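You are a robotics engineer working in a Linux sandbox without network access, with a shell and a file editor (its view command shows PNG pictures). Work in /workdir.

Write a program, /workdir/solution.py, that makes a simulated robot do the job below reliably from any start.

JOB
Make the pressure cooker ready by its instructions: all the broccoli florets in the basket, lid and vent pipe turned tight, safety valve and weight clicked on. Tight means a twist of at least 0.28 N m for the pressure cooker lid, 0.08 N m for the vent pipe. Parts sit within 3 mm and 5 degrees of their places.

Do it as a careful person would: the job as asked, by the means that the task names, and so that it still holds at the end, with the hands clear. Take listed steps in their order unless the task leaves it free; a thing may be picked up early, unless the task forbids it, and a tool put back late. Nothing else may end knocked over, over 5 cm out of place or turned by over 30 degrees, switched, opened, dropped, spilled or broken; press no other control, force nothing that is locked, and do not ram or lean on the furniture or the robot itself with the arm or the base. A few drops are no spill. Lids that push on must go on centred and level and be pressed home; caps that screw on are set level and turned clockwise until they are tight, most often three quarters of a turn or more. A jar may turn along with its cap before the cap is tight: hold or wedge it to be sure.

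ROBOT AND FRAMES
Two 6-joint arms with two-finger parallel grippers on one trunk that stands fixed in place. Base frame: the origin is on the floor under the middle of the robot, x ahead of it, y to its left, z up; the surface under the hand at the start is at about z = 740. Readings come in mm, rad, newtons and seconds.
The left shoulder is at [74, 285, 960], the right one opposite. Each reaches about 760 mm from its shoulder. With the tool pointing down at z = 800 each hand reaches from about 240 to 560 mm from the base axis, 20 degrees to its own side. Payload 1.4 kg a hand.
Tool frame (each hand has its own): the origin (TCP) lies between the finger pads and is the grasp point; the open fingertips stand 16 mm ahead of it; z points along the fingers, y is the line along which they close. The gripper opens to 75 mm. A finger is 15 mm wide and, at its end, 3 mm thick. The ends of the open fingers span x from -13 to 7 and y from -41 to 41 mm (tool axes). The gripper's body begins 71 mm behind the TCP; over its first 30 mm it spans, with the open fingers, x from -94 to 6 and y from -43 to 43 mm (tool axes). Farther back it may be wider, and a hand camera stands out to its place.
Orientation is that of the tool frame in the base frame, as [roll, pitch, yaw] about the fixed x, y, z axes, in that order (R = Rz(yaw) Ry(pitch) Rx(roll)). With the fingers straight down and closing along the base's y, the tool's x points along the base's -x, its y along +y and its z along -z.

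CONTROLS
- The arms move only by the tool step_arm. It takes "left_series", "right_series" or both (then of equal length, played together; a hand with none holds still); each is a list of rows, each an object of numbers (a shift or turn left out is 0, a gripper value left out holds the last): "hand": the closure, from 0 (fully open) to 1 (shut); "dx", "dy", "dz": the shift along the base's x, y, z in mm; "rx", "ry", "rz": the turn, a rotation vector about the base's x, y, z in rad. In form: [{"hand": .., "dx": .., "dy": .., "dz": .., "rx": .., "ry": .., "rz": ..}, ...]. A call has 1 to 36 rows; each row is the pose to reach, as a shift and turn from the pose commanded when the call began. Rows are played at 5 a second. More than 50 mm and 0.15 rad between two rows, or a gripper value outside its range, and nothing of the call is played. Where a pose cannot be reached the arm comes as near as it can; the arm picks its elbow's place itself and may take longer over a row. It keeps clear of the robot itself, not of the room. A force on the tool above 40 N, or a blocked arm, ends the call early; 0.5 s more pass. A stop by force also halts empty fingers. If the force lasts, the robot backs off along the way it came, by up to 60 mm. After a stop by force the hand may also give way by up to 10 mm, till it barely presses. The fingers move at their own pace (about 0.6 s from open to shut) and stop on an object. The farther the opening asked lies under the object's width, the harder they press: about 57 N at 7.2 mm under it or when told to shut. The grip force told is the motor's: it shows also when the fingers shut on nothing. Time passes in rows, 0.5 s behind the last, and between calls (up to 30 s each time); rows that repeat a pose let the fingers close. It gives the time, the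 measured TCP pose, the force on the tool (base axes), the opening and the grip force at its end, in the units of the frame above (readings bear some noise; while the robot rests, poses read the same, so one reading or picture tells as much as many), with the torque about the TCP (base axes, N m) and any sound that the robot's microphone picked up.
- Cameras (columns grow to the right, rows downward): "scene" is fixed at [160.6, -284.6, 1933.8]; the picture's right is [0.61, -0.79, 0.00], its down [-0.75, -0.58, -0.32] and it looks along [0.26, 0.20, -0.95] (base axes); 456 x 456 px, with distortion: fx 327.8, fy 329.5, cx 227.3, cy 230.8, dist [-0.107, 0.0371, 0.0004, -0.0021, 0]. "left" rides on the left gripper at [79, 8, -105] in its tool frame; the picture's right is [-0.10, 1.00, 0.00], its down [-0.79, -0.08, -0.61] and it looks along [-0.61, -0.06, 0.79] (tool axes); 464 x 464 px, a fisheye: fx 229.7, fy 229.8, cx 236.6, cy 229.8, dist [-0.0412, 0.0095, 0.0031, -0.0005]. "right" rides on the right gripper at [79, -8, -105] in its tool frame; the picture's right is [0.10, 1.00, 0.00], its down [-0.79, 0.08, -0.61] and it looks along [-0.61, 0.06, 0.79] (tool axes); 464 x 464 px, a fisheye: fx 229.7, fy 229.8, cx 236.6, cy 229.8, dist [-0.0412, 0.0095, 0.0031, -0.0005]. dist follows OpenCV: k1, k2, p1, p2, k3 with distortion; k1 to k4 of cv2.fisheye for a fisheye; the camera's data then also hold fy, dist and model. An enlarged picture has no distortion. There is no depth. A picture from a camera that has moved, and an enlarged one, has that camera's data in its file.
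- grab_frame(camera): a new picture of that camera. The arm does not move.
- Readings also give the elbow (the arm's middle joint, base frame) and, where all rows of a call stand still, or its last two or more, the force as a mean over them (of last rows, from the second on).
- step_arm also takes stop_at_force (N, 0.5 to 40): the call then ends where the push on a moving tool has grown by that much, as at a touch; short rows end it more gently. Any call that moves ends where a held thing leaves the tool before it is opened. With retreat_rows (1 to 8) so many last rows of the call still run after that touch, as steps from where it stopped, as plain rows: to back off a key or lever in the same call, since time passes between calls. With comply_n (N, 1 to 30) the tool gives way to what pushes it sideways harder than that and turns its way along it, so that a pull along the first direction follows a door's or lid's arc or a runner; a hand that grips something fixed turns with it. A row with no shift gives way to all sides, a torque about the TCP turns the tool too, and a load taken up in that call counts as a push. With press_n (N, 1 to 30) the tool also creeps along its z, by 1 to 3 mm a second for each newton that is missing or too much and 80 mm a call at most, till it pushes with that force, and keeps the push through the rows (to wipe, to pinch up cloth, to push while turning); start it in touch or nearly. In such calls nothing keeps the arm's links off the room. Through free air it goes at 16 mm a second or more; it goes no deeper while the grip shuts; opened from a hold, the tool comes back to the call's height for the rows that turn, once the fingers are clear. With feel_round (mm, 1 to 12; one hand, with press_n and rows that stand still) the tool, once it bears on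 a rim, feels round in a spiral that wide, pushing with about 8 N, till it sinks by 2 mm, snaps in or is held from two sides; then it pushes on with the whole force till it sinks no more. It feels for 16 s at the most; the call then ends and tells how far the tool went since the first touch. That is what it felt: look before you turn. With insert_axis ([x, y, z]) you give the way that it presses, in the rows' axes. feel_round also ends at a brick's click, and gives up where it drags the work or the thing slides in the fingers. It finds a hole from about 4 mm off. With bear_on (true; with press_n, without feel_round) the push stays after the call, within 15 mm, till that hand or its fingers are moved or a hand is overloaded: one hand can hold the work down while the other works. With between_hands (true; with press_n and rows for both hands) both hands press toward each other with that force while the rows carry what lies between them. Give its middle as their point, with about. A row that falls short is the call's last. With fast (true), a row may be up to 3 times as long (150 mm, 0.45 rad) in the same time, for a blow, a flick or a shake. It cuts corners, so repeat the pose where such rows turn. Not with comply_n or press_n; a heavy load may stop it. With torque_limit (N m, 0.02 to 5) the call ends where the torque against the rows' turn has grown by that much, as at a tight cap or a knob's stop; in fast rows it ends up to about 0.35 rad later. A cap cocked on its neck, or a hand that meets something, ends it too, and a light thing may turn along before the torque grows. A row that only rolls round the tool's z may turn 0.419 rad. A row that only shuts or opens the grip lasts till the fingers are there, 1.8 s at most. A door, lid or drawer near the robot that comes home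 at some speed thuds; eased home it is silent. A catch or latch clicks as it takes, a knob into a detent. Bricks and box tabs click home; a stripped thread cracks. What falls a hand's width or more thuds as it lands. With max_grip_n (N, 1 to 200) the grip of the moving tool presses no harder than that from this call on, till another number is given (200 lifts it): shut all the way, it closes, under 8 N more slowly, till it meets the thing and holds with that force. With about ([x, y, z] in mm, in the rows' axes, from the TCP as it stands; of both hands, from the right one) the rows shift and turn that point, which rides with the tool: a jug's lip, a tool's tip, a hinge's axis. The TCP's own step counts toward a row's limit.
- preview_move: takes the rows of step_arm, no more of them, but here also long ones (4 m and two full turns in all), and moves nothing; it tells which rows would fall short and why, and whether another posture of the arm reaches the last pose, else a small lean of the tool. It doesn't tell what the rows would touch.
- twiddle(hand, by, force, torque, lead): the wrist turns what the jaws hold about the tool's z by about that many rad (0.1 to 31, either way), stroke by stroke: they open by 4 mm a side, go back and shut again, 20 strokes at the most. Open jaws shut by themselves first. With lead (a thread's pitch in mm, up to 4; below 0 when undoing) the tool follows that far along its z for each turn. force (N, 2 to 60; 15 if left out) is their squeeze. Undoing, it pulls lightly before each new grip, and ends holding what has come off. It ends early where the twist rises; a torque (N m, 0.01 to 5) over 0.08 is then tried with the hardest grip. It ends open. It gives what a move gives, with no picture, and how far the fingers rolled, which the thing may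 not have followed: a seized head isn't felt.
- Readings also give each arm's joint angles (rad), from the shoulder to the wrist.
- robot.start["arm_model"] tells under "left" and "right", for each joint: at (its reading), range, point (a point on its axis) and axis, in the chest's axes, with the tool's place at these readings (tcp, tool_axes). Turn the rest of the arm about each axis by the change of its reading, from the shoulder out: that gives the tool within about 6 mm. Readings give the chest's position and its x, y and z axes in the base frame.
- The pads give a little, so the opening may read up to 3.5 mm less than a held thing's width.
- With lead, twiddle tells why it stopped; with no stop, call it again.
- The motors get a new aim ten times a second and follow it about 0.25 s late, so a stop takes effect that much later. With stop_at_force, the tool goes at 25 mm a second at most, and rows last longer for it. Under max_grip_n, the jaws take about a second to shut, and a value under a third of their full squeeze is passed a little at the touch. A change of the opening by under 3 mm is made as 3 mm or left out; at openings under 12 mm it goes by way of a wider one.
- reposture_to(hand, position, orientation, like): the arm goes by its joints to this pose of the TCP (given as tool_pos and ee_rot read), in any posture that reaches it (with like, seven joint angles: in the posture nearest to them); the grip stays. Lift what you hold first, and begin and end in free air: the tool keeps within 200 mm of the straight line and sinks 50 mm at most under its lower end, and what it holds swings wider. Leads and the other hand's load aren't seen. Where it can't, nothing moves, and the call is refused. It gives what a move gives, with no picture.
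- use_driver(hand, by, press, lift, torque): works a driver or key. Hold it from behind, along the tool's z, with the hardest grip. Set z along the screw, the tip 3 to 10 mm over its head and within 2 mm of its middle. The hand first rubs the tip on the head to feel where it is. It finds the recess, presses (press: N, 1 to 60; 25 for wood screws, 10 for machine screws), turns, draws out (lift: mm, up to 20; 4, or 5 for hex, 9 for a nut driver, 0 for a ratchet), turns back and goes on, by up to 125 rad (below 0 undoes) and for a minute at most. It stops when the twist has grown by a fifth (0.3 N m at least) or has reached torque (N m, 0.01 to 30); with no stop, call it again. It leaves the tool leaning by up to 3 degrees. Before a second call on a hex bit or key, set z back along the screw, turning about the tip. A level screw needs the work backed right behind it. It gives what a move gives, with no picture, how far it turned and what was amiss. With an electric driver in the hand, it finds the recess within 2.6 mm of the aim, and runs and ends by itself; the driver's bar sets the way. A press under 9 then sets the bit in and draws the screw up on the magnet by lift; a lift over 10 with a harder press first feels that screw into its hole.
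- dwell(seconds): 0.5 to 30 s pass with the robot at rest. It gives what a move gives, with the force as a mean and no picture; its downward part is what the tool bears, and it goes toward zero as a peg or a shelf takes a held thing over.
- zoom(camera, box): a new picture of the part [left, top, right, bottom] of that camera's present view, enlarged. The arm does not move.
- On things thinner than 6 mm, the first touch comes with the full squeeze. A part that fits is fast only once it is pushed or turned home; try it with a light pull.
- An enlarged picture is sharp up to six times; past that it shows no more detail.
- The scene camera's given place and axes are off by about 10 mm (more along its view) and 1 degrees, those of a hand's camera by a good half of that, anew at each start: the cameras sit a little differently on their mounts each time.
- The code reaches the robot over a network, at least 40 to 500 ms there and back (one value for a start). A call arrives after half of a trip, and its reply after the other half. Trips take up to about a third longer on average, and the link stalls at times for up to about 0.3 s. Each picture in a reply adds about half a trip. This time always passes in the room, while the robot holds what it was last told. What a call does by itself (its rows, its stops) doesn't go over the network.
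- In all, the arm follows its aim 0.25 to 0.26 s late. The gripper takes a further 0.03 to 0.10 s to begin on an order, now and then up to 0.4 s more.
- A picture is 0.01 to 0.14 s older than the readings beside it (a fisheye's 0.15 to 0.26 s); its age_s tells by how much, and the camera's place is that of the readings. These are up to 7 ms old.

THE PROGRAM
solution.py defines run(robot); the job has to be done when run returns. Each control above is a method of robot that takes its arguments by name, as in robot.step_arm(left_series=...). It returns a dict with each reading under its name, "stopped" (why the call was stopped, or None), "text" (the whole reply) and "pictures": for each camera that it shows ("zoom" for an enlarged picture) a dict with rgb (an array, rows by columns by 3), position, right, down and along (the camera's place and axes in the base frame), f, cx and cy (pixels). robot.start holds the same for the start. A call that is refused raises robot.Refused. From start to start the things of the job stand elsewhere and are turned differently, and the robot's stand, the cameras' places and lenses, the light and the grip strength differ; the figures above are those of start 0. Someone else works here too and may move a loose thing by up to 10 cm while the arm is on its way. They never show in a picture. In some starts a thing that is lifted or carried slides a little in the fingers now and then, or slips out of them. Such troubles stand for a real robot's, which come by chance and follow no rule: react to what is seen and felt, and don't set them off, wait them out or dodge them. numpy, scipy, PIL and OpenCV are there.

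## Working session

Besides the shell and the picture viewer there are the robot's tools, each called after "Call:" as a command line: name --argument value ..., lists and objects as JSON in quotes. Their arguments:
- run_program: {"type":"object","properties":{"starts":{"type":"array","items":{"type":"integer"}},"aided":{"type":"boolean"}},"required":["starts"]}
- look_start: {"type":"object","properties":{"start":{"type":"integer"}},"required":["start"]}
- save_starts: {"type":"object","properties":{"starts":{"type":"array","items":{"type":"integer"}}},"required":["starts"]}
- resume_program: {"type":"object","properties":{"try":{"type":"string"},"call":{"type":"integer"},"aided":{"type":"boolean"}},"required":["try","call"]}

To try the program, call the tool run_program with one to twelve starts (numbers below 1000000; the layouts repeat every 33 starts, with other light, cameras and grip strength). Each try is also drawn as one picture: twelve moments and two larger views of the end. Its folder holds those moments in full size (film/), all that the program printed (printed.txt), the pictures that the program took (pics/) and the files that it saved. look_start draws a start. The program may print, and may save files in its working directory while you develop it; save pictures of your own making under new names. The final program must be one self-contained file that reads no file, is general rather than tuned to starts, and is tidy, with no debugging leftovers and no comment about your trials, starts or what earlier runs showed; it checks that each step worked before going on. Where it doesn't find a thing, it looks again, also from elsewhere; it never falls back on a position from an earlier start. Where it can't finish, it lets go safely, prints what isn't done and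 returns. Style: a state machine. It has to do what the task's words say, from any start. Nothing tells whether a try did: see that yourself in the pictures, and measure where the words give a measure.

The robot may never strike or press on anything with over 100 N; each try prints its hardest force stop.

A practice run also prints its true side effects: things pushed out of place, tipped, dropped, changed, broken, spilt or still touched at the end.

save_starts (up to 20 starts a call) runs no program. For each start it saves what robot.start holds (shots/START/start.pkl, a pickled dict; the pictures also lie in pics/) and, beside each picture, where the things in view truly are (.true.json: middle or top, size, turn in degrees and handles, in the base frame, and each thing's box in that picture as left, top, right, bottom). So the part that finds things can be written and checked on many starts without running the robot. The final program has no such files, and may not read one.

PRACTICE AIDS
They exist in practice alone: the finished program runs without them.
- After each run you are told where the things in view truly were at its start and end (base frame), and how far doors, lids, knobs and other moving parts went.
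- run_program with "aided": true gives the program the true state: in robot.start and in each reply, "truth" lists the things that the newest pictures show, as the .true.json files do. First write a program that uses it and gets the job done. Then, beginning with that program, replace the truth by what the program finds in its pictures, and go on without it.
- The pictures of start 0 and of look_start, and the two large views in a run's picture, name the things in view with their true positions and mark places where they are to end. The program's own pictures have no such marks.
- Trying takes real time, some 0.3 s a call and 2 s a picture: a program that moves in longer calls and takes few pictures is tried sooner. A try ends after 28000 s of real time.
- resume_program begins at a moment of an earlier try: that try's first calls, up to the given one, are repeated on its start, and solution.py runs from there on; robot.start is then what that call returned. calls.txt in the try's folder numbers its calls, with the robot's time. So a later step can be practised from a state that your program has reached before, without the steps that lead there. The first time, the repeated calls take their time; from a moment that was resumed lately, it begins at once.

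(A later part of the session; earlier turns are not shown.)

```bash
cd /workdir && cat dev/src/45_things.py dev/src/50_arm.py
```

```text
# ---------------------------------------------------------------- the things and how each is seen and held

SOLID = -1000.0
STEEL, WOOD, RUBBER = (-0.9, -0.24), (-0.3, 1.0), (-3.0, -0.75)
ALL_ROUND = rad(np.arange(0, 360, 10))
LYING = turn([0, np.pi / 2, 0]) @ turn([0, 0, np.pi / 6])


def grip(point, depth, lean, yaw=0.0):
    """The tool's pose when it pinches the point that far ahead of the TCP. Leaning forward raises its heel."""
    axes = tool_axes(rad(yaw), rad(lean))
    return pose(point - depth * axes[:, 2], axes)


def is_lying(frame):
    return tilt_of(frame) > rad(45)


class Thing:
    """A part, and where it was last seen. Its frame has the origin under its middle and z up.

    posts are upright tubes (x, y, inner and outer radius, top) that stand for it in planning.
    Its edges are fitted about the point at the pivot's height. The fingers open to "opening" to take it and to
    "release" to let go, and read a "width" while they hold it.
    """
    name, radius, top, pivot = "", 0.0, 0.0, 0.0
    width, opening, release, squeeze = (0.0, 0.0), FULL_OPENING, FULL_OPENING, 60.0
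    leans, fitting_lean = (0, 10, -10, 20, -20, 30, -30, 38, 45), 90
    symmetry = ALL_ROUND
    small, flank, bands, edges, least_score, tilting = False, None, None, None, 0.4, 0.02

    def __init__(self):
        self.frame, self.level, self.mark, self.fitted = None, TABLE, object(), False
        self.wound, self.clicked = 0.0, False

    @property
    def place(self):
        return self.frame[:3, 3]

    @property
    def middle(self):
        return apply(self.frame, self.pivot * UP)

    def posts(self):
        return [(0, 0, SOLID, self.radius, self.top)]

    def obstacles(self):
        if is_lying(self.frame):
            return np.array([[*apply(self.frame, self.top / 2 * UP)[:2], SOLID, np.hypot(self.radius, self.top / 2),
                              self.level + 2 * self.radius]])
        posts = np.array(self.posts(), float)
        posts[:, :2] = apply(self.frame, posts[:, :3] * [1, 1, 0])[:, :2]
        posts[:, 4] += self.place[2]
        return posts

    def balls(self):
        """Balls in the thing's frame that stand for it while it is carried."""
        if self.small:
            return np.array([[0, 0, self.top / 2, max(self.radius, self.top / 2), 0]])
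        middles = np.vstack([circle(self.radius - 5, 5, 24), circle(self.radius / 2, 5, 8)])
        return np.column_stack([middles, np.tile([5.0, 0.0], (len(middles), 1))])

    def hull(self, margin=0.0):
        return apply(self.frame, turned_body([(self.radius + margin, 0), (self.radius + margin, self.top)], count=16))

    def solids(self):
        """Convex bodies that cover what the thing hides."""
        return [self.hull(2.0)]

    def grips(self):
        """Grips in the thing's frame, what speaks against each, and whether it serves to put the thing in place."""
        return [(self.grip(lean), 0.0, abs(lean) <= self.fitting_lean) for lean in self.leans]

    def stances(self, frame):
        """The frames that a thing in this frame might as well have."""
        if is_lying(frame):
            return spun(frame, np.arctan2(frame[2, 1], frame[2, 0]) + np.array([0, np.pi]))
        return spun(frame, self.symmetry)

    def lying_frames(self, spot, count):
        """Frames of the thing on its side, with its middle over the spot."""
        return [pose(spot + self.flank * UP - self.top / 2 * toward(yaw), turn(yaw * UP) @ LYING)
                for yaw in np.arange(count) * 2 * np.pi / count]

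    def rests(self, spot):
        """The frames in which the thing may be set down on a spot."""
        if self.flank and is_lying(self.frame):
            return [spot] + self.lying_frames(spot[:3, 3], 8)
        return spun(spot, np.arange(0, 2 * np.pi / len(self.symmetry) - 0.01, rad(40)))

    def find_turn(self, views, frame):
        return frame

    def measure(self, view, spread):
        """The thing's frame by that picture, if it is within about that spread of where it was."""
        freedom = leeway(spread, min(spread / 2, 3 + spread / 4), self.tilting)
        found = fit(view, self.edges, self.frame, freedom, spread, self.pivot)
        if found.score > self.least_score and found.seen > 0.3:
            return found.frame


def turn_by_contrast(views, frame, angles, inside, outside, colour):
    """The frame turned to where the points inside differ most from those outside in that colour."""
    frames, gains = spun(frame, angles), np.zeros(len(angles))
    for view in views:
        pixels = [view.project(np.array([apply(one, points) for one in frames])) for points in (inside, outside)]
        change = np.sum((view.sample(view.sharp, pixels[1]) - view.sample(view.sharp, pixels[0])) * colour, -1)
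        gains += np.mean(np.clip(change, -0.3, 1.0) * view.shows(pixels[0]) * view.shows(pixels[1]), 1)
    return frames[np.argmax(ndimage.gaussian_filter1d(gains, 2, mode="wrap"))]


class Pot(Thing):
    name, radius, top, pivot = "pot", 92.0, 114.0, 112.0
    width, opening, release = (11.0, 24.0), 42.0, 42.0
    bands = [(55, 112, *STEEL)]
    edges = staticmethod(pot_edges)

    def posts(self):
        return [(0, 0, 77, 92, 114)] + [(x, y, SOLID, 16, 87) for x in (-107, 107) for y in (-11, 11)]

    def hull(self, margin=0.0):
        handles = [(x, y, z) for x in (-124 - margin, 124 + margin) for y in (-26, 26) for z in (68, 88)]
        return np.vstack([super().hull(margin), apply(self.frame, handles)])

    def grips(self):
        brim = np.array([0, 84.5, 109])
        return [(turned(grip(brim, 2, lean, yaw), turn([rad(-skew), 0, 0]), brim), skew / 5, True)
                for lean in (0, 15, 30) for yaw in (0, 180) for skew in (0, 10, 20, 30, 38)]

    def find_turn(self, views, frame):
        inside = np.array([(x, y, 80) for x in (-114, -104, 104, 114) for y in (-20, -10, 0, 10, 20)], float)
        outside = inside @ turn(rad(45) * UP)
        return turn_by_contrast(views, frame, rad(np.arange(-90, 90, 3)), inside, outside, np.add(GREY, DARK))


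class Trivet(Thing):
    name, radius, top, pivot = "trivet", 73.0, 25.0, 23.0
    width, opening, release = (0.8, 6.5), 20.0, 14.0
    symmetry = rad([0, 120, 240])
    bands = [(45, 23, *WOOD), (85, 23, *WOOD), (70.5, 23, -0.75, 0.2)]
    edges = staticmethod(trivet_edges)

    def posts(self):
        return [(0, 0, SOLID, 11, 25), (0, 0, 68, 73, 25)]

    def solids(self):
        return []

    def grips(self):
        inward = [(grip([-26, 0, 21], 7, lean), 0.0, 0 < lean < 20) for lean in (10, 16, 4, 25, 35, 45, -15)]
        return inward + [(grip([-40, 0, 21], 7, lean, 180), 2.0, False) for lean in (0, 15, 30, 45)]

    def find_turn(self, views, frame):
        spokes = spun(np.eye(4), self.symmetry)
        inside, outside = (np.vstack([apply(spoke, [(-out, side, 24) for out in range(18, 62, 4) for side in sides])
                                      for spoke in spokes]) for sides in ((0, 0), (-7, 7)))
        return turn_by_contrast(views, frame, rad(np.arange(-60, 60, 1.0)), inside, outside, GREY)

    def measure(self, view, spread):
        frame = super().measure(view, spread)
        return frame if frame is None else self.find_turn([view], frame)


class Basket(Thing):
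    name, radius, top, pivot = "basket", 73.0, 74.0, 40.0
    width, opening, release = (13.0, 22.0), 42.0, 32.0
    bands = [(50, 40, *STEEL), (85, 40, *WOOD)]
    edges = staticmethod(basket_edges)

    def posts(self):
        return [(0, 0, SOLID, 10, 74), (0, 0, 66, 73, 40)]

    def grip(self, lean):
        return grip([0, 0, 65], 5, lean)


class Ring(Thing):
    name, radius, top, pivot = "ring", 87.0, 9.0, 4.5
    width, opening, release, squeeze = (3.0, 12.0), 26.0, 17.0, 25.0
    tilting = 0.06
    bands = [(83.5, 4.5, *RUBBER)]
    edges = staticmethod(ring_edges)

    def posts(self):
        return [(0, 0, 80, 87, 9)]

    def solids(self):
        hoops = np.stack([apply(self.frame, circle(radius, height, 36)) for radius in (78, 89) for height in (-1, 10)], 1)
        return np.concatenate([hoops, np.roll(hoops, 1, 0)], 1)

    def grips(self):
        return [(grip([0, 83.5, 4.5], 13.5 + lean / 15, lean, yaw), lean / 8, True)
                for lean in (0, 15, 30) for yaw in (0, 180)]


class Lid(Thing):
    name, radius, top, pivot = "lid", 98.0, 58.0, 14.0
    width, opening, release = (36.0, 49.0), 66.0, 60.0
    leans = (0, 10, -10, 20, 30, 38, 45, 52)
    bands = [(60, 24, *STEEL), (110, 14, *WOOD)]
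    edges = staticmethod(lid_edges)

    def posts(self):
        return [(0, 0, SOLID, 23, 58), (0, 0, SOLID, 76, 25), (0, 0, SOLID, 98, 16)]

    def grip(self, lean):
        return grip([0, 0, 47], 3, lean)

    def find_turn(self, views, frame):
        """By the socket: its dark hole, or the red valve in it."""
        inside, outside = (np.vstack([circle(hole, SOCKET[2], 12, SOCKET), circle(cap, 46, 12, SOCKET)])
                           for hole, cap in ((2.5, 4), (8.5, 17)))
        colours = np.repeat([(0.3, 0.3, 0.3), (-1.2, 1.2, 0)], 12, 0)
        return turn_by_contrast(views, frame, rad(np.arange(0, 360, 1.0)), inside, outside, colours)


class Floret(Thing):
    """It lies on its side, with the origin under its head and x pointing away from its stem."""
    name, radius, top, pivot, small = "floret", 30.0, 41.0, 21.0, True
    width, opening, release, squeeze = (24.0, 58.0), 68.0, 58.0, 4.0
    symmetry = [0.0]
    area = (500, 3200)

    @staticmethod
    def coloured(tint):
        return (tint[..., 0] < -0.36) & (tint[..., 1] > 0.1)

    def posts(self):
        return [(0, 0, SOLID, 14, 41), (0, 12, SOLID, 12, 35), (0, -12, SOLID, 12, 35), (-26, 0, SOLID, 11, 28)]

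    def measure(self, view, spread):
        patches = blobs(view, self, self.level + self.pivot)
        place, pixels = min(patches, key=lambda one: flat_distance(one[0], self.place), default=(None, None))
        if place is not None and flat_distance(place, self.place) < 2 * spread + 10:
            light = view.sharp[pixels[:, 1].astype(int), pixels[:, 0].astype(int), 1]
            stem = light > np.mean(np.percentile(light, [30, 95]))
            points = view.on_level(pixels, self.level + self.pivot)
            head = points[~stem].mean(0)
            return pose([*head[:2], self.level], turn(heading(head - points[stem].mean(0)) * UP))

    def grips(self):
        return [(grip([0, 0, 20], 7, lean, yaw), 8 * abs(np.sin(rad(yaw))) ** 1.5, True)
                for lean in (0, 12, -12, 25, 40) for yaw in (0, 20, -20, 40, -40, 180, 155, -155)]


class Fitting(Thing):
    """A small part that goes onto the lid upright, and may be found lying on its flank."""
    small, fitting_lean = True, 0
    leans = (0, 15, -15, 30, 40, 45, 50, 55, -35, -40, -45, -50, 75, -75, 90, -90)

    def measure(self, view, spread):
        guesses = [self.frame]
        if not self.fitted:
            patches = [place for place, _ in blobs(view, self, self.level + self.flank)]
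            spot = np.r_[min(patches, key=lambda one: flat_distance(one, self.place), default=self.place)[:2], self.level]
            guesses, spread = [pose(spot), pose(spot, turn(rad(30) * UP))] + self.lying_frames(spot, 12), 7
        fits = [fit(view, self.edges, guess, leeway(spread, 3 + spread / 4, 0.025, 0.2), spread, self.pivot) for guess in guesses]
        found = max(fits, key=lambda one: one.score)
        if found.score > self.least_score and found.seen > 0.3:
            return found.frame


class Valve(Fitting):
    name, radius, top, pivot, flank = "safety valve", 9.0, 20.0, 14.0, 9.0
    width, opening, release = (14.0, 20.5), 38.0, 30.0
    area = (170, 700)
    edges = staticmethod(valve_edges)

    @staticmethod
    def coloured(tint):
        return tint[..., 0] > 0.42

    def grip(self, lean):
        return grip([0, 0, 14], 11.5 + abs(lean) / 50, lean)


class Weight(Fitting):
    name, radius, top, pivot, flank = "weight", 15.0, 33.0, 22.0, 15.0
    width, opening, release = (26.0, 32.5), 50.0, 42.0
    area = (330, 1500)
    edges = staticmethod(weight_edges)

    @staticmethod
    def coloured(tint):
        warmth = tint[..., 0] + tint[..., 1]
        return (warmth < -0.15) & (warmth + 0.4 * tint[..., 2] < -0.42) & (tint[..., 2] < -0.25) & (tint[..., 0] > -0.4)

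    def grip(self, lean):
        return grip([0, 0, 13], 8, lean)


class Pipe(Fitting):
    name, radius, top, pivot, flank = "vent pipe", 10.0, 32.0, 12.0, 8.5
    width, opening, release = (5.0, 21.0), 32.0, 24.0
    area = (130, 800)
    edges = staticmethod(pipe_edges)

    @staticmethod
    def coloured(tint):
        return (tint[..., 1] > 0.31) & (np.abs(tint[..., 0]) < 0.25)

    def grip(self, lean):
        return grip([0, 0, 24], 8 + abs(lean) / 20, lean)


# ---------------------------------------------------------------- moving one arm

class Arm:
    """One arm with its hand camera. Moves are closed on the readings, which takes out the arm's sag."""

    def __init__(self, robot, side, readings):
        self.robot, self.side, self.readings = robot, side, readings
        foot = np.add(robot.start["arm_model"][side]["point"][0], robot.start["chest position"])
        self.reach = Reach([foot[0], foot[1], robot.start["chest position"][2]])
        self.lens = robot.start["pictures"][side]
        self.mount = inverse(self.reading) @ self.camera_as_told(self.lens)
        self.errors = np.zeros(14)
        self.table_tint = np.zeros(3)
        self.held, self.hold, self.lifted = None, None, False
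        self.stopped, self.clicks = None, 0

    @property
    def reading(self):
        angles = self.readings[self.side + "_ee_rot"]
        return pose(self.readings[self.side + "_tool_pos"], Rotation.from_euler("xyz", angles).as_matrix())

    @property
    def tool(self):
        return self.actual(self.reading)

    def hinges(self, reading):
        """The axes of the first eight errors: the foot's two tilts and the six joints' offsets."""
        return [(self.reach.foot, axis) for axis in np.eye(3)[:2]] + self.reach.joints(reading)

    def actual(self, reading):
        """Where the tool is when it is read there. Errors 8 to 10 shift the foot, the last three turn the camera."""
        tool = reading
        for (point, axis), error in zip(self.hinges(reading)[::-1], self.errors[7::-1]):
            tool = turned(tool, turn(error * axis), point)
        return shifted(tool, self.errors[8:11])

    def camera(self, tool):
        return tool @ pose(np.zeros(3), turn(self.errors[11:])) @ self.mount

    def as_read(self, tool):
        reading = tool
        for _ in range(3):
            reading = reading @ inverse(self.actual(reading)) @ tool
        return reading

    @property
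    def opening(self):
        return self.readings[self.side + "_opening"]

    @property
    def force(self):
        return np.array(self.readings[self.side + "_wrist_force"], float)

    @staticmethod
    def camera_as_told(picture):
        axes = np.array([picture["right"], picture["down"], picture["along"]], float).T
        return pose(picture["position"], Rotation.from_matrix(axes).as_matrix())

    def call(self, control, **arguments):
        try:
            reply = getattr(self.robot, control)(**arguments)
        except self.robot.Refused as refusal:
            raise Trouble("%s was refused: %s" % (control, refusal))
        self.readings.update({key: value for key, value in reply.items() if key.startswith(("left_", "right_"))})
        self.stopped = reply.get("stopped")
        self.clicks += len(re.findall("heard:.*(?:snap|click)", reply.get("text", "")))
        return reply

    def view(self, box=None):
        if box is None:
            picture = self.call("grab_frame", camera=self.side)["pictures"][self.side]
        else:
            picture = self.call("zoom", camera=self.side, box=[float(edge) for edge in box])["pictures"]["zoom"]
        return View(picture, self)

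    def close_view(self, place, radius):
        """An enlarged picture of a ball of that radius."""
        whole = View(self.lens, self)
        half = np.clip(whole.focal[0] * radius / norm(place - whole.eye), whole.size / 12, whole.size / 3)
        middle = np.clip(whole.project(place), half, whole.size - half)
        return self.view(np.r_[middle - half, middle + half])

    def finger_view(self):
        return self.close_view(apply(self.tool, [0, 0, 5]), 60)

    def calibrate_camera(self, views):
        """Place the camera on the hand by the fingers' outline, which stays sharp in a blend of pictures."""
        view = views[0]
        view.rgb = np.mean([one.rgb for one in views], 0)
        view.clear = np.pad(np.ones((view.size - 6,) * 2, np.uint8), 3)
        fingers = finger_edges(np.mean([one.opening for one in views]))
        found = fit(view, lambda eye: fingers, view.tool, leeway(14, 14, 0.008, 0.008), search=10)
        if found.score > 0.45:
            self.mount = inverse(found.frame) @ view.camera
        return found.score > 0.45

    def play(self, path, opening=None, rest=1, **options):
        """Run through the poses, five a second. True if nothing stopped the arm."""
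        path = [self.as_read(step) for step in path]
        path += path[-1:] * rest
        for first in range(0, len(path), 36):
            start, rows = self.reading, []
            for step in path[first:first + 36]:
                change = np.r_[step[:3, 3] - start[:3, 3], turn_vector(step[:3, :3] @ start[:3, :3].T)]
                rows.append(dict(zip(("dx", "dy", "dz", "rx", "ry", "rz"), map(float, change))))
                if opening is not None:
                    rows[-1]["hand"] = float(np.clip(1 - opening / FULL_OPENING, 0, 1))
            self.call("step_arm", **{self.side + "_series": rows}, **options)
            if self.stopped:
                return False
        return True

    @staticmethod
    def paced(way, speed):
        """Poses along a densely sampled way, a fifth of a second apart, with a soft start and stop."""
        steps = [gap(a, b) for a, b in zip(way, way[1:])]
        time = np.r_[0, np.cumsum([max(length / speed, angle / min(0.5, speed / 100)) for length, angle in steps])]
        count = int(np.ceil(5 * time[-1])) + 1
        weights = np.minimum(np.minimum(np.arange(count), np.arange(count)[::-1]) + 1, 2)
        places = np.interp(np.cumsum(weights) / weights.sum() * time[-1], time, np.arange(len(way)))
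        return [blend(way[int(at)], way[min(int(at) + 1, len(way) - 1)], at % 1) for at in places]

    def line(self, goal, speed=80.0, **options):
        return self.play(self.paced([self.tool, goal], speed), **options)

    def follow(self, way, speed, opening=None):
        if not self.play(self.paced(way, speed), opening):
            raise Trouble("the %s arm was stopped: %s" % (self.side, self.stopped))

    def steer(self, goal, speed):
        self.follow([self.tool, goal], speed)

    def settle(self, goal, speed=60.0, within=0.8, tries=3):
        """Go straight to the goal and trim until the readings agree with it."""
        for _ in range(tries):
            self.steer(goal, speed)
            length, angle = gap(self.tool, goal)
            if length < within and angle < rad(0.8):
                break

    def twist(self, point, angle, step, **options):
        """Turn clockwise about an upright axis through the point, that much a row. Gives the angle that was made."""
        start, before = self.tool, self.reach.posture(self.tool)
        angles = np.r_[0, 0, np.arange(step, angle + step / 2, step)]
        for first in range(0, len(angles), 35):
            if not self.play([shifted(turned(start, turn(-one * UP), point), (self.tool[2, 3] - start[2, 3]) * UP)
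                              for one in angles[first:first + 35]], **options):
                break
        change = before - self.reach.posture(self.tool)
        return change[0] + change[5]

    def set_opening(self, opening, **options):
        self.play([self.tool], opening, rest=2, **options)

    def shut(self, squeeze):
        """Close the fingers with that force, until they come no further."""
        for _ in range(4):
            before = self.opening
            self.set_opening(0.0, max_grip_n=squeeze)
            if self.readings[self.side + "_gripper_force"] > 0.6 * min(squeeze, 40) or before - self.opening < 0.5:
                break

    def sweep(self, start, goal):
        """A way that swings about the arm's foot, so that it stays within reach."""
        a, b = self.reach.posture(start), self.reach.posture(goal)
        length, angle = gap(start, goal)
        count = int(max(length / 25, max(angle, abs(b[5] - a[5])) / 0.15)) + 2
        way = []
        for share in np.linspace(0, 1, count):
            step = self.reach.tool(a + share * (b - a))
            step[2, 3] = start[2, 3] + share * (goal[2, 3] - start[2, 3])
            way.append(step)
        return way

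    def drawn_in(self, tool):
        """The pose, moved toward the arm's foot as far as it needs to be within reach."""
        inward = -toward(self.reach.bearing(tool[:3, 3]))
        for distance in range(0, 90, 6):
            if self.slack(shifted(tool, distance * inward)) > 0:
                return shifted(tool, distance * inward)
        return tool

    def slack(self, tools):
        """How far the poses are inside the arm's limits, which hold for the roll as it is read."""
        return self.reach.slack(tools @ turned(np.eye(4), turn(-self.errors[7] * UP), np.array([-HAND_CRANK, 0, 0])))

    def route(self, goal, room, balls):
        """The lowest way up, across and down that keeps the balls clear of the room."""
        start, best = self.tool, None
        ends = room.clearance(np.array([start, goal]), balls)
        for height in np.arange(min(start[2, 3], goal[2, 3]), max(TABLE + 330, start[2, 3] + 1), 15.0):
            tops = [self.drawn_in(raised(end, height - end[2, 3])) if height > end[2, 3] else end
                    for end in (start, goal)]
            across = np.array(self.sweep(*tops))
            needed = np.minimum(np.min([np.minimum(least, 18) - 2 + 0.3 * np.linalg.norm(across[:, :3, 3] - end[:3, 3], axis=1)
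                                        for least, end in zip(ends, (start, goal))], 0), 18)
            shafts = np.array([[blend(end, top, share) for share in (0.2, 0.4, 0.7)]
                               for end, top in zip((start, goal), tops)])
            merit = (min(np.min(room.clearance(across, balls) - needed), 0)
                     + min(np.min(room.clearance(shafts, balls).T - np.minimum(ends, 8) + 2), 0)
                     + 2 * min(self.slack(across).min() + 5, 0))
            if best is None or merit > best[0]:
                best = (merit, [start, *across, goal])
            if merit >= 0:
                break
        return best[1]

    def shape(self, opening=None):
        """The balls that fill the hand and what it holds."""
        balls = hand_shape(max(self.opening, opening or 0.0))
        if self.held is None:
            return balls
        load = self.held.balls()
        load[:, :3] = apply(self.hold, load[:, :3])
        return np.vstack([balls, load])

    def travel(self, goal, room, opening=None):
        self.follow(self.route(goal, room, self.shape(opening)), 170.0 if self.held is None else 120.0, opening)
        if gap(self.tool, goal)[0] > 4:
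            self.settle(goal, within=3.0)
```

```bash
cd /workdir && cat dev/src/55_calib.py dev/src/57_search.py dev/src/60_plan.py
```

```text
# ---------------------------------------------------------------- calibrating the arms on what they see

ERROR_SPREAD = np.r_[rad([0.4, 0.5, 0.7, 0.7, 1.3, 2.0, 2.0, 4.0]), 4.0, 4.0, 4.0, rad([0.4, 0.4, 0.4])]


class Calibration:
    """Finds both arms' errors from sightings of things that stand upright on the table and have not moved."""

    def __init__(self, arms):
        self.arms, self.sightings, self.marks = list(arms), [], {}

    def add(self, view, frame, thing, level):
        """The thing was seen at this frame; its foot is known to be at that level."""
        local = inverse(view.camera) @ frame
        point = apply(frame, thing.pivot * UP)
        self.marks.setdefault(thing.mark, point[:2].copy())
        self.sightings.append((view.arm, view.reading, apply(local, thing.pivot * UP), local[:3, 2], thing.mark,
                               level + thing.pivot, not thing.small))

    def solve(self, rounds=2):
        marks = list(self.marks)
        size = 28 + 2 * len(marks)
        for _ in range(rounds):
            prior = np.r_[np.tile(ERROR_SPREAD, 2), np.full(2 * len(marks), 1000.0)] ** -2
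            normal = np.diag(prior)
            pull = -prior * np.r_[self.arms[0].errors, self.arms[1].errors, np.zeros(2 * len(marks))]
            for arm, reading, local_point, local_axis, mark, height, wide in self.sightings:
                tool = arm.actual(reading)
                camera = arm.camera(tool)
                point, axis = apply(camera, local_point), camera[:3, :3] @ local_axis
                hinges = arm.hinges(reading) + [(tool[:3, 3], one) for one in tool[:3, :3].T]
                origins, axes = (np.array(part) for part in zip(*hinges))
                turns = np.vstack([np.cross(axes, point - origins).T, np.cross(axes, UP).T[:2]])
                slope = np.zeros((5, size))
                first = 14 * self.arms.index(arm)
                slope[:, first:first + 14] = np.hstack([turns[:, :8], np.eye(5)[:, :3], turns[:, 8:]])
                first = 28 + 2 * marks.index(mark)
                slope[:2, first:first + 2] = -np.eye(2)
                sight, distance = unit(point - camera[:3, 3]), norm(point - camera[:3, 3])
                along = np.outer(sight, sight)
                weight = np.eye(5) / (0.01 + distance / 30000 if wide else 0.05)
                weight[:3, :3] = (np.eye(3) - along) / (0.5 + (distance / 280) ** 2) + along / (1 + (distance / 150) ** 2)
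                miss = weight @ np.r_[self.marks[mark] - point[:2], height - point[2], -axis[:2]]
                slope = weight @ slope
                trust = 1 / (1 + miss @ miss / 30)
                normal += trust * slope.T @ slope
                pull += trust * slope.T @ miss
            change = np.linalg.solve(normal, pull)
            for index, arm in enumerate(self.arms):
                arm.errors = arm.errors + change[14 * index:14 * index + 14]
            for index, mark in enumerate(marks):
                self.marks[mark] = self.marks[mark] + change[28 + 2 * index:30 + 2 * index]


# ---------------------------------------------------------------- searching the table

CELL = 3.0
GRID = np.stack(np.meshgrid(np.arange(130, 1000, CELL), np.arange(-750, 870, CELL), indexing="ij"), -1)


def plan_view(view, height):
    """The picture laid onto a level plane, and where it shows that plane well."""
    points = np.dstack([GRID, np.full(GRID.shape[:2], height)])
    pixels = view.project(points)
    steep = np.linalg.norm(points - view.eye, axis=-1) < 2.6 * (view.eye[2] - height)
    return view.sample(view.sharp, pixels), view.shows(pixels) & steep


def tints(logs):
    """Red over green, green over blue, and green, as logarithms."""
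    return logs @ np.array([[1, 0, 0], [-1, 1, 1], [0, -1, 0]], np.float32)


def table_tint(views):
    """The commonest colour on the table's level before the robot."""
    samples = []
    for view in views:
        image, shown = plan_view(view, TABLE)
        samples.append(tints(image[shown & (np.abs(GRID - [520, 60]) < [200, 450]).all(2)]))
    samples = np.vstack(samples)
    tint = np.median(samples, 0)
    for _ in range(3):
        tint = np.median(samples[np.linalg.norm(samples[:, :2] - tint[:2], axis=1) < 0.2], 0)
    return tint


def circle_places(view, radius, height, count=4):
    """Where the picture shows circles of about that radius at about that height."""
    image, shown = plan_view(view, height)
    slope = cv2.Sobel(image, cv2.CV_32F, 0, 1) + 1j * cv2.Sobel(image, cv2.CV_32F, 1, 0)
    slope = (slope * slope).sum(2) / ((np.abs(slope) ** 2).sum(2) + 1.0) * shown
    steps = np.arange(-int(1.2 * radius / CELL), int(1.2 * radius / CELL) + 1) * CELL
    offsets, votes = steps[:, None] + 1j * steps, 0
    for scale in (0.93, 1.0, 1.07):
        band = np.exp(-0.5 * ((np.abs(offsets) - scale * radius) / 3) ** 2)
        kernel = band / band.sum() * np.exp(2j * np.angle(offsets))
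        votes = np.maximum(votes, sum(cv2.filter2D(part(slope), -1, part(kernel), borderType=cv2.BORDER_CONSTANT)
                                      for part in (np.real, np.imag)))
    tops = (votes == ndimage.maximum_filter(votes, 15)) & (votes > 0.2)
    return GRID[tops][np.argsort(-votes[tops])[:count]]


def coloured_right(view, frame, bands):
    """Whether circles round the thing's middle are as warm in colour, beside the table's, as they should be."""
    for radius, height, least, most in bands:
        pixels = view.project(apply(frame, circle(radius, height)))
        warmth = (tints(view.sample(view.sharp, pixels)) - view.arm.table_tint)[view.shows(pixels), :2].sum(1)
        if len(warmth) and np.mean((warmth > least) & (warmth < most)) < 0.5:
            return False
    return True


def best_cluster(votes, width):
    """Of (place, merit, ...) tuples, those around the place that has most merit near it."""
    def near(vote):
        return [other for other in votes if flat_distance(vote[0], other[0]) < width]
    return max((near(vote) for vote in votes), key=lambda group: sum(one[1] for one in group), default=[])


def round_sightings(thing, views):
    """Fits of a big round thing that agree with each other, as (place, merit, view, fit)."""
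    votes = []
    for view in views:
        for x, y in circle_places(view, thing.radius - 2, thing.level + thing.pivot):
            found = fit(view, thing.edges, pose([x, y, thing.level]), leeway(18, 18, 0.05), 12, thing.pivot)
            if found.seen > 0.45 and found.score > 0.48 and coloured_right(view, found.frame, thing.bands):
                merit = (found.score - 0.35) * np.exp(-0.5 * ((found.place[2] - thing.level) / 30) ** 2)
                votes.append((found.place, merit, view, found))
    return best_cluster(votes, 55)


def hidden_by(view, things, margin=4.0):
    """The picture's pixels that those things cover."""
    return view.covered([thing.hull(margin) for thing in things if thing.frame is not None])


def blobs(view, thing, height, hidden=False):
    """Patches of the thing's colour and size, as (place at that height, pixels)."""
    blur = 0.8 if view.fisheye is not None else 2.0
    mask = thing.coloured(tints(view.logs(blur)) - view.arm.table_tint) & (view.clear > 0) & ~np.asarray(hidden)
    count, labels = cv2.connectedComponents(cv2.morphologyEx(mask.astype(np.uint8), cv2.MORPH_CLOSE, np.ones((3, 3))))
    found = []
    for label in 1 + np.flatnonzero(np.bincount(labels.ravel(), minlength=count)[1:] >= 12):
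        pixels = np.argwhere(labels == label)[:, ::-1].astype(float)
        middle = pixels.mean(0)
        ray, right, down = view.rays(middle + [[0, 0], [1, 0], [0, 1]])
        place = view.on_level(middle, height)
        area = len(pixels) * norm(np.cross(right - ray, down - ray)) * norm(place - view.eye) ** 2
        narrow, wide = np.linalg.eigvalsh(np.cov(pixels.T) + np.eye(2) / 12)
        compact = wide < 12 * narrow and len(pixels) > 7 * np.sqrt(narrow * wide)
        if ray[2] < -0.15 and compact and thing.area[0] < area < thing.area[1]:
            found.append((place, pixels))
    return found


def small_sightings(thing, views, covers, chart):
    """Places on the table where a small thing seems to be, the likeliest first."""
    votes = []
    for view in views:
        for place, _ in blobs(view, thing, TABLE + 3 + thing.pivot, hidden_by(view, covers)):
            if chart.on_table(place, -8) and norm(place - view.eye) < 750:
                votes.append((place, (350 / max(norm(place - view.eye), 250)) ** 2))
    places = []
    while votes:
        group = best_cluster(votes, 22)
        places.append(np.average([vote[0] for vote in group], 0, [vote[1] for vote in group]))
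        votes = [vote for vote in votes if flat_distance(vote[0], places[-1]) > 35]
    return places


def distance_map(mask):
    """The distance from the marked cells in mm, negative inside them."""
    if not mask.any():
        return np.full(mask.shape, 1000.0)
    return CELL * (ndimage.distance_transform_edt(~mask) - ndimage.distance_transform_edt(mask))


def look_up(chart, points):
    cells = np.round((np.asarray(points)[..., :2] - GRID[0, 0]) / CELL).astype(int)
    return chart[np.clip(cells[..., 0], 0, chart.shape[0] - 1), np.clip(cells[..., 1], 0, chart.shape[1] - 1)]


def opened(mask, cells):
    return cv2.morphologyEx(mask.astype(np.uint8), cv2.MORPH_OPEN, np.ones((cells, cells))) > 0


class Chart:
    """The table without the job's parts: its edges, the prep board, other low things and the instruction card."""

    def __init__(self, views, things, drying_place):
        layers = []
        for view in views:
            image, shown = plan_view(view, TABLE + 3)
            pixels = np.clip(np.round(view.project(np.dstack([GRID, np.full(shown.shape, TABLE + 3)]))), 0, view.size - 1)
            shown &= ~hidden_by(view, things, 6)[pixels[..., 1].astype(int), pixels[..., 0].astype(int)]
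            layers.append(np.ma.array(tints(image) - view.arm.table_tint, mask=np.dstack([~shown] * 3)))
        red, green, light = np.moveaxis(np.ma.median(np.ma.stack(layers), 0).filled(0.0), 2, 0)
        grey, yellow = red + green < -0.2, green - red + 0.25 * light > 0.21
        wood = ~grey & ~yellow
        x, y = GRID[:, 0, 0], GRID[0, :, 1]
        share = ndimage.uniform_filter1d(wood[:, (y > -300) & (y < 500)].mean(1), 3)
        self.front = x[np.flatnonzero((share < 0.35) & (x < 420)).max(initial=0)] + CELL
        share = ndimage.uniform_filter1d(wood[(x > self.front + 5) & (x < self.front + 330)].mean(0), 3)
        self.right = y[np.flatnonzero((share < 0.2) & (y < -380)).max(initial=0)] + CELL
        self.left = y[np.flatnonzero((share < 0.2) & (y > 480)).min(initial=len(y) - 1)] - CELL
        self.inside = np.min([GRID[..., 0] - self.front, GRID[..., 1] - self.right, self.left - GRID[..., 1]], 0)

        board = np.zeros(wood.shape, np.uint8)
        cream = opened((red < -0.14) & (light > 0.5) & (self.inside > 0) & (GRID[..., 0] < self.front + 280), 3)
        count, labels = cv2.connectedComponents(cv2.dilate(cream.astype(np.uint8), np.ones((9, 9))))
        if count > 1:
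            cells = np.argwhere(cream & (labels == np.argmax(np.bincount(labels[cream]))))[:, ::-1]
            cv2.fillConvexPoly(board, np.round(cv2.boxPoints(cv2.minAreaRect(cells))).astype(np.int32), 1)
        self.board = distance_map(board > 0)
        other = (self.inside > 6) & (self.board > 7)
        self.card = distance_map(opened(grey & other & (GRID[..., 0] > self.front + 280), 15))
        _, labels = cv2.connectedComponents(opened(yellow & other & (red > -0.25), 4).astype(np.uint8))
        low = (labels > 0) & (np.bincount(labels.ravel())[labels] * CELL ** 2 > 800)
        self.low = distance_map(low | (np.linalg.norm(GRID - drying_place[:2], axis=2) < 100))

    def on_table(self, place, margin):
        return look_up(self.inside, place) > margin and look_up(self.card, place) > margin

    def level(self, place):
        return TABLE + 8.0 if look_up(self.board, place) < 0 else TABLE


NO_POSTS = np.zeros((0, 5))


class Room:
    """All that a hand and its load have to keep clear of."""

    def __init__(self, chart, posts):
        self.chart, self.posts = chart, np.vstack([NO_POSTS, *posts])

    def clearance(self, tools, balls):
        """For each pose, the least distance from the room of the balls that ride with it."""
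        centres = np.einsum("...ij,nj->...ni", tools[..., :3, :3], balls[:, :3]) + tools[..., None, :3, 3]
        height = centres[..., 2]

        def apart(beside, above):
            return np.hypot(np.maximum(beside, 0), np.maximum(above, 0)) + np.minimum(np.maximum(beside, above), 0)

        least = height - TABLE + balls[:, 4]
        for x, y, inner, outer, top in self.posts:
            close = np.hypot(tools[..., 0, 3] - x, tools[..., 1, 3] - y) < outer + 260
            out = np.hypot(centres[close, :, 0] - x, centres[close, :, 1] - y)
            distance = apart(np.maximum(out - outer, inner - out), height[close] - top)
            least[close] = np.minimum(least[close], distance + balls[:, 4])
        if self.chart is not None:
            least = np.minimum(least, centres[..., 1] - self.chart.right)
            for layer, top in ((self.chart.board, 8), (self.chart.low, 12), (self.chart.card, 275)):
                least = np.minimum(least, apart(look_up(layer, centres), height - TABLE - top) + balls[:, 4])
        return np.min(least - balls[:, 3], -1)


# ---------------------------------------------------------------- planning grips, stopovers and the pot's way

HOVER, NEAR = 60.0, 24.0
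STOPOVER = 7.0
Move = collections.namedtuple("Move", "arm tool spot cost")


def effort(arm, tools, room, opening):
    """What speaks against each pose of the tool; infinite where it is out of reach or would hit something."""
    slack = np.min([arm.slack(tools), arm.slack(backed(tools, NEAR)) + 4, arm.slack(raised(tools, NEAR)) + 4], 0)
    cost, within = np.full(slack.shape, np.inf), slack > 4
    tools, balls = tools[within], hand_shape(opening)
    clearance = np.minimum(room.clearance(tools, balls), room.clearance(backed(tools, 40), balls))
    strain = (np.maximum(24 - slack[within], 0) / 5 + np.maximum(14 - clearance, 0) / 2
              + 4 * np.arccos(np.clip(-tools[:, 2, 2], -1, 1)) + 0.6 * np.abs(arm.reach.posture(tools)[5]))
    cost[within] = np.where(clearance > 1, strain, np.inf)
    return cost


def margins(points, chart, posts):
    """How far the points are from everything that stands on the table, and from its edges."""
    least = np.min([look_up(layer, points) for layer in (chart.inside, chart.card, chart.low)], 0)
    for x, y, _, outer, _ in posts:
        least = np.minimum(least, np.hypot(points[..., 0] - x, points[..., 1] - y) - outer)
    return least


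def free_spots(thing, room, feet, keep_off):
    """Frames in which the thing could be set down, on the table or on the board, and what speaks against each."""
    points = GRID[::3, ::3].reshape(-1, 2)
    board = look_up(room.chart.board, points)
    margin = margins(points, room.chart, np.vstack([room.posts, keep_off])) - thing.radius
    margin = np.minimum(margin, np.where(board > 0, board - thing.radius, 1.5 * (-board - min(thing.radius, 22))))
    distance = np.min([np.linalg.norm(points - foot[:2], axis=1) for foot in feet], 0)
    spots, taken = [], np.zeros(len(points), bool)
    for index in np.argsort(distance / 20 - np.minimum(margin, 45)):
        if margin[index] > 8 and distance[index] < 640 and not taken[index]:
            taken |= np.linalg.norm(points - points[index], axis=1) < 40
            spots.append((pose([*points[index], room.chart.level(points[index])]), max(35 - margin[index], 0) / 6))
    return spots


def plan_move(thing, arms, room, goal=None, keep_off=None):
    """The first move of the easiest way to bring the thing to one of the goal's frames in the first arm's hand,
    or None if there is no way.

    With keep_off, posts that mark ground to be cleared, the thing is to be set down somewhere else.
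    """
    grips, drawbacks, fitting = (np.array(part) for part in zip(*thing.grips()))

    def rate(arm, frames):
        """For each frame and grip, the effort in the best stance and the tool's pose in it."""
        stances = [thing.stances(frame) for frame in frames]
        tools = np.concatenate(stances)[:, None] @ grips
        cuts = np.cumsum([len(some) for some in stances])[:-1]
        costs = np.split(effort(arm, tools, room, thing.opening), cuts)
        return np.array([cost.min(0) for cost in costs]), tools[costs[0].argmin(0), np.arange(len(grips))]

    finish = np.where(fitting, drawbacks, np.inf)
    if goal is not None:
        finish += effort(arms[0], goal[:, None] @ grips, room, thing.release).min(0)
    here = [rate(arm, [thing.frame]) for arm in arms]
    total = here[0][0][0] + finish
    best = Move(arms[0], here[0][1][total.argmin()], None, total.min() if keep_off is None else np.inf)
    spots = free_spots(thing, room, [arm.reach.foot for arm in arms], NO_POSTS if keep_off is None else keep_off)
    if spots and best.cost > finish.min() + STOPOVER + 3:
        frames, levels, against = zip(*[(frame, spot[2, 3], cost) for spot, cost in spots for frame in thing.rests(spot)])
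        there = [rate(arm, frames)[0] + np.array(against)[:, None] for arm in arms]
        onward = np.min(there[0] + finish, 1)
        for costs in there * 2 if keep_off is None else []:
            leaving = np.min(costs + onward[:, None], 0) + drawbacks + STOPOVER
            onward = np.minimum(onward, np.min(costs + leaving, 1))
        for arm, (cost, tools), costs in zip(arms, here, there):
            total = cost + drawbacks + costs + onward[:, None] + STOPOVER
            if total.min() < best.cost:
                spot, index = np.unravel_index(total.argmin(), total.shape)
                best = Move(arm, tools[index], (frames[spot], levels[spot]), total.min())
    return best if best.cost < np.inf else None


def plan_pull(lid, arm, room):
    """Where to press shut fingertips on a lid that is out of reach, and the shift that brings it within reach."""
    bearing = arm.reach.bearing(lid.place)
    shifts = np.array([-length * toward(bearing + rad(angle)) for length in range(40, 171, 15) for angle in range(-50, 51, 10)])
    ways = lid.place + np.linspace(0, 1, 6)[:, None, None] * shifts
    spare = np.minimum(margins(ways, room.chart, room.posts), look_up(room.chart.board, ways)) - lid.radius
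    spare = np.min(spare + np.maximum(12 - spare[0], 0), 0)
    grips = (lid.stances(lid.frame)[:, None] @ np.array([one for one, _, _ in lid.grips()])).reshape(-1, 4, 4)
    taking = np.array([effort(arm, pose(shift) @ grips, room, lid.opening).min() for shift in shifts])
    cost = np.minimum(taking, 60 + shifts @ toward(bearing) / 10) + np.linalg.norm(shifts, axis=1) / 40
    shift = shifts[np.argmin(cost + np.maximum(25 - spare, 0) / 4 + np.where(spare > 6, 0, 200))]
    touch = lid.place + 58 * unit(unit(shift) - toward(bearing)) + 26 * UP
    tools = np.array([pose(touch, tool_axes(bearing + rad(roll), rad(lean), bearing)) @ pose(-FINGERTIP * UP)
                      for lean in range(35, 70, 5) for roll in (0, 60, -60, 90, -90)])
    cost = sum(effort(arm, pose(share * shift) @ tools, room, 0.0) for share in (0, 0.5, 1))
    if cost.min() == np.inf:
        raise Trouble("the lid is out of reach")
    return tools[cost.argmin()], shift


def plan_way(pot, foot, chart, loose):
    """Points along which to slide the pot to where the arm works best, and the loose things that are in the way."""
    ground = np.min([chart.inside + 16, chart.board, chart.low, chart.card - 45], 0) - 80
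    points = GRID[::2, ::2].reshape(-1, 2)
    distance = np.linalg.norm(points - foot[:2], axis=1)
    ends = points[(look_up(ground, points) > 8) & (distance > 290) & (distance < 410)]
    if not len(ends):
        raise Trouble("there is no room for the pot within reach")
    shares = np.linspace(0, 1, 21)[:, None]
    across = unit(ends - pot.place[:2])[:, ::-1] * [1, -1]
    bows = np.arange(-120, 121, 15)
    ways = (pot.place[:2] + shares * (ends - pot.place[:2])[:, None, None]
            + bows[:, None, None] * np.sin(np.pi * shares) * across[:, None, None])
    room = look_up(ground, ways)
    room = np.min(room + np.maximum(22 - room[..., :1], 0) * np.maximum(1 - 4 * shares[:, 0], 0), 2)
    distance = np.linalg.norm(ends - foot[:2], axis=1)[:, None]
    cost = (np.maximum(22 - room, 0) ** 2 / 25 + np.abs(bows) / 60 + np.linalg.norm(ends - pot.place[:2], axis=1)[:, None] / 80
            + np.maximum(np.abs(distance - 335) - 20, 0) ** 2 / 110)
    gaps = []
    for thing in loose:
        apart = np.linalg.norm(ways - thing.middle[:2], axis=3)
        passing = np.min(apart - np.minimum(80 + thing.radius + 14, apart[..., :1] - 2 + 40 * shares[:, 0]), 2)
        gaps.append(np.minimum(passing, apart[..., -1] - (150 if thing.small else 0)))
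        cost += np.where(gaps[-1] < 0, 12 if thing.radius > 90 else 6, np.maximum(15 - gaps[-1], 0) / 8)
    best = np.unravel_index(cost.argmin(), cost.shape)
    return ways[best], [thing for thing, spare in zip(loose, gaps) if spare[best] < 0]
```

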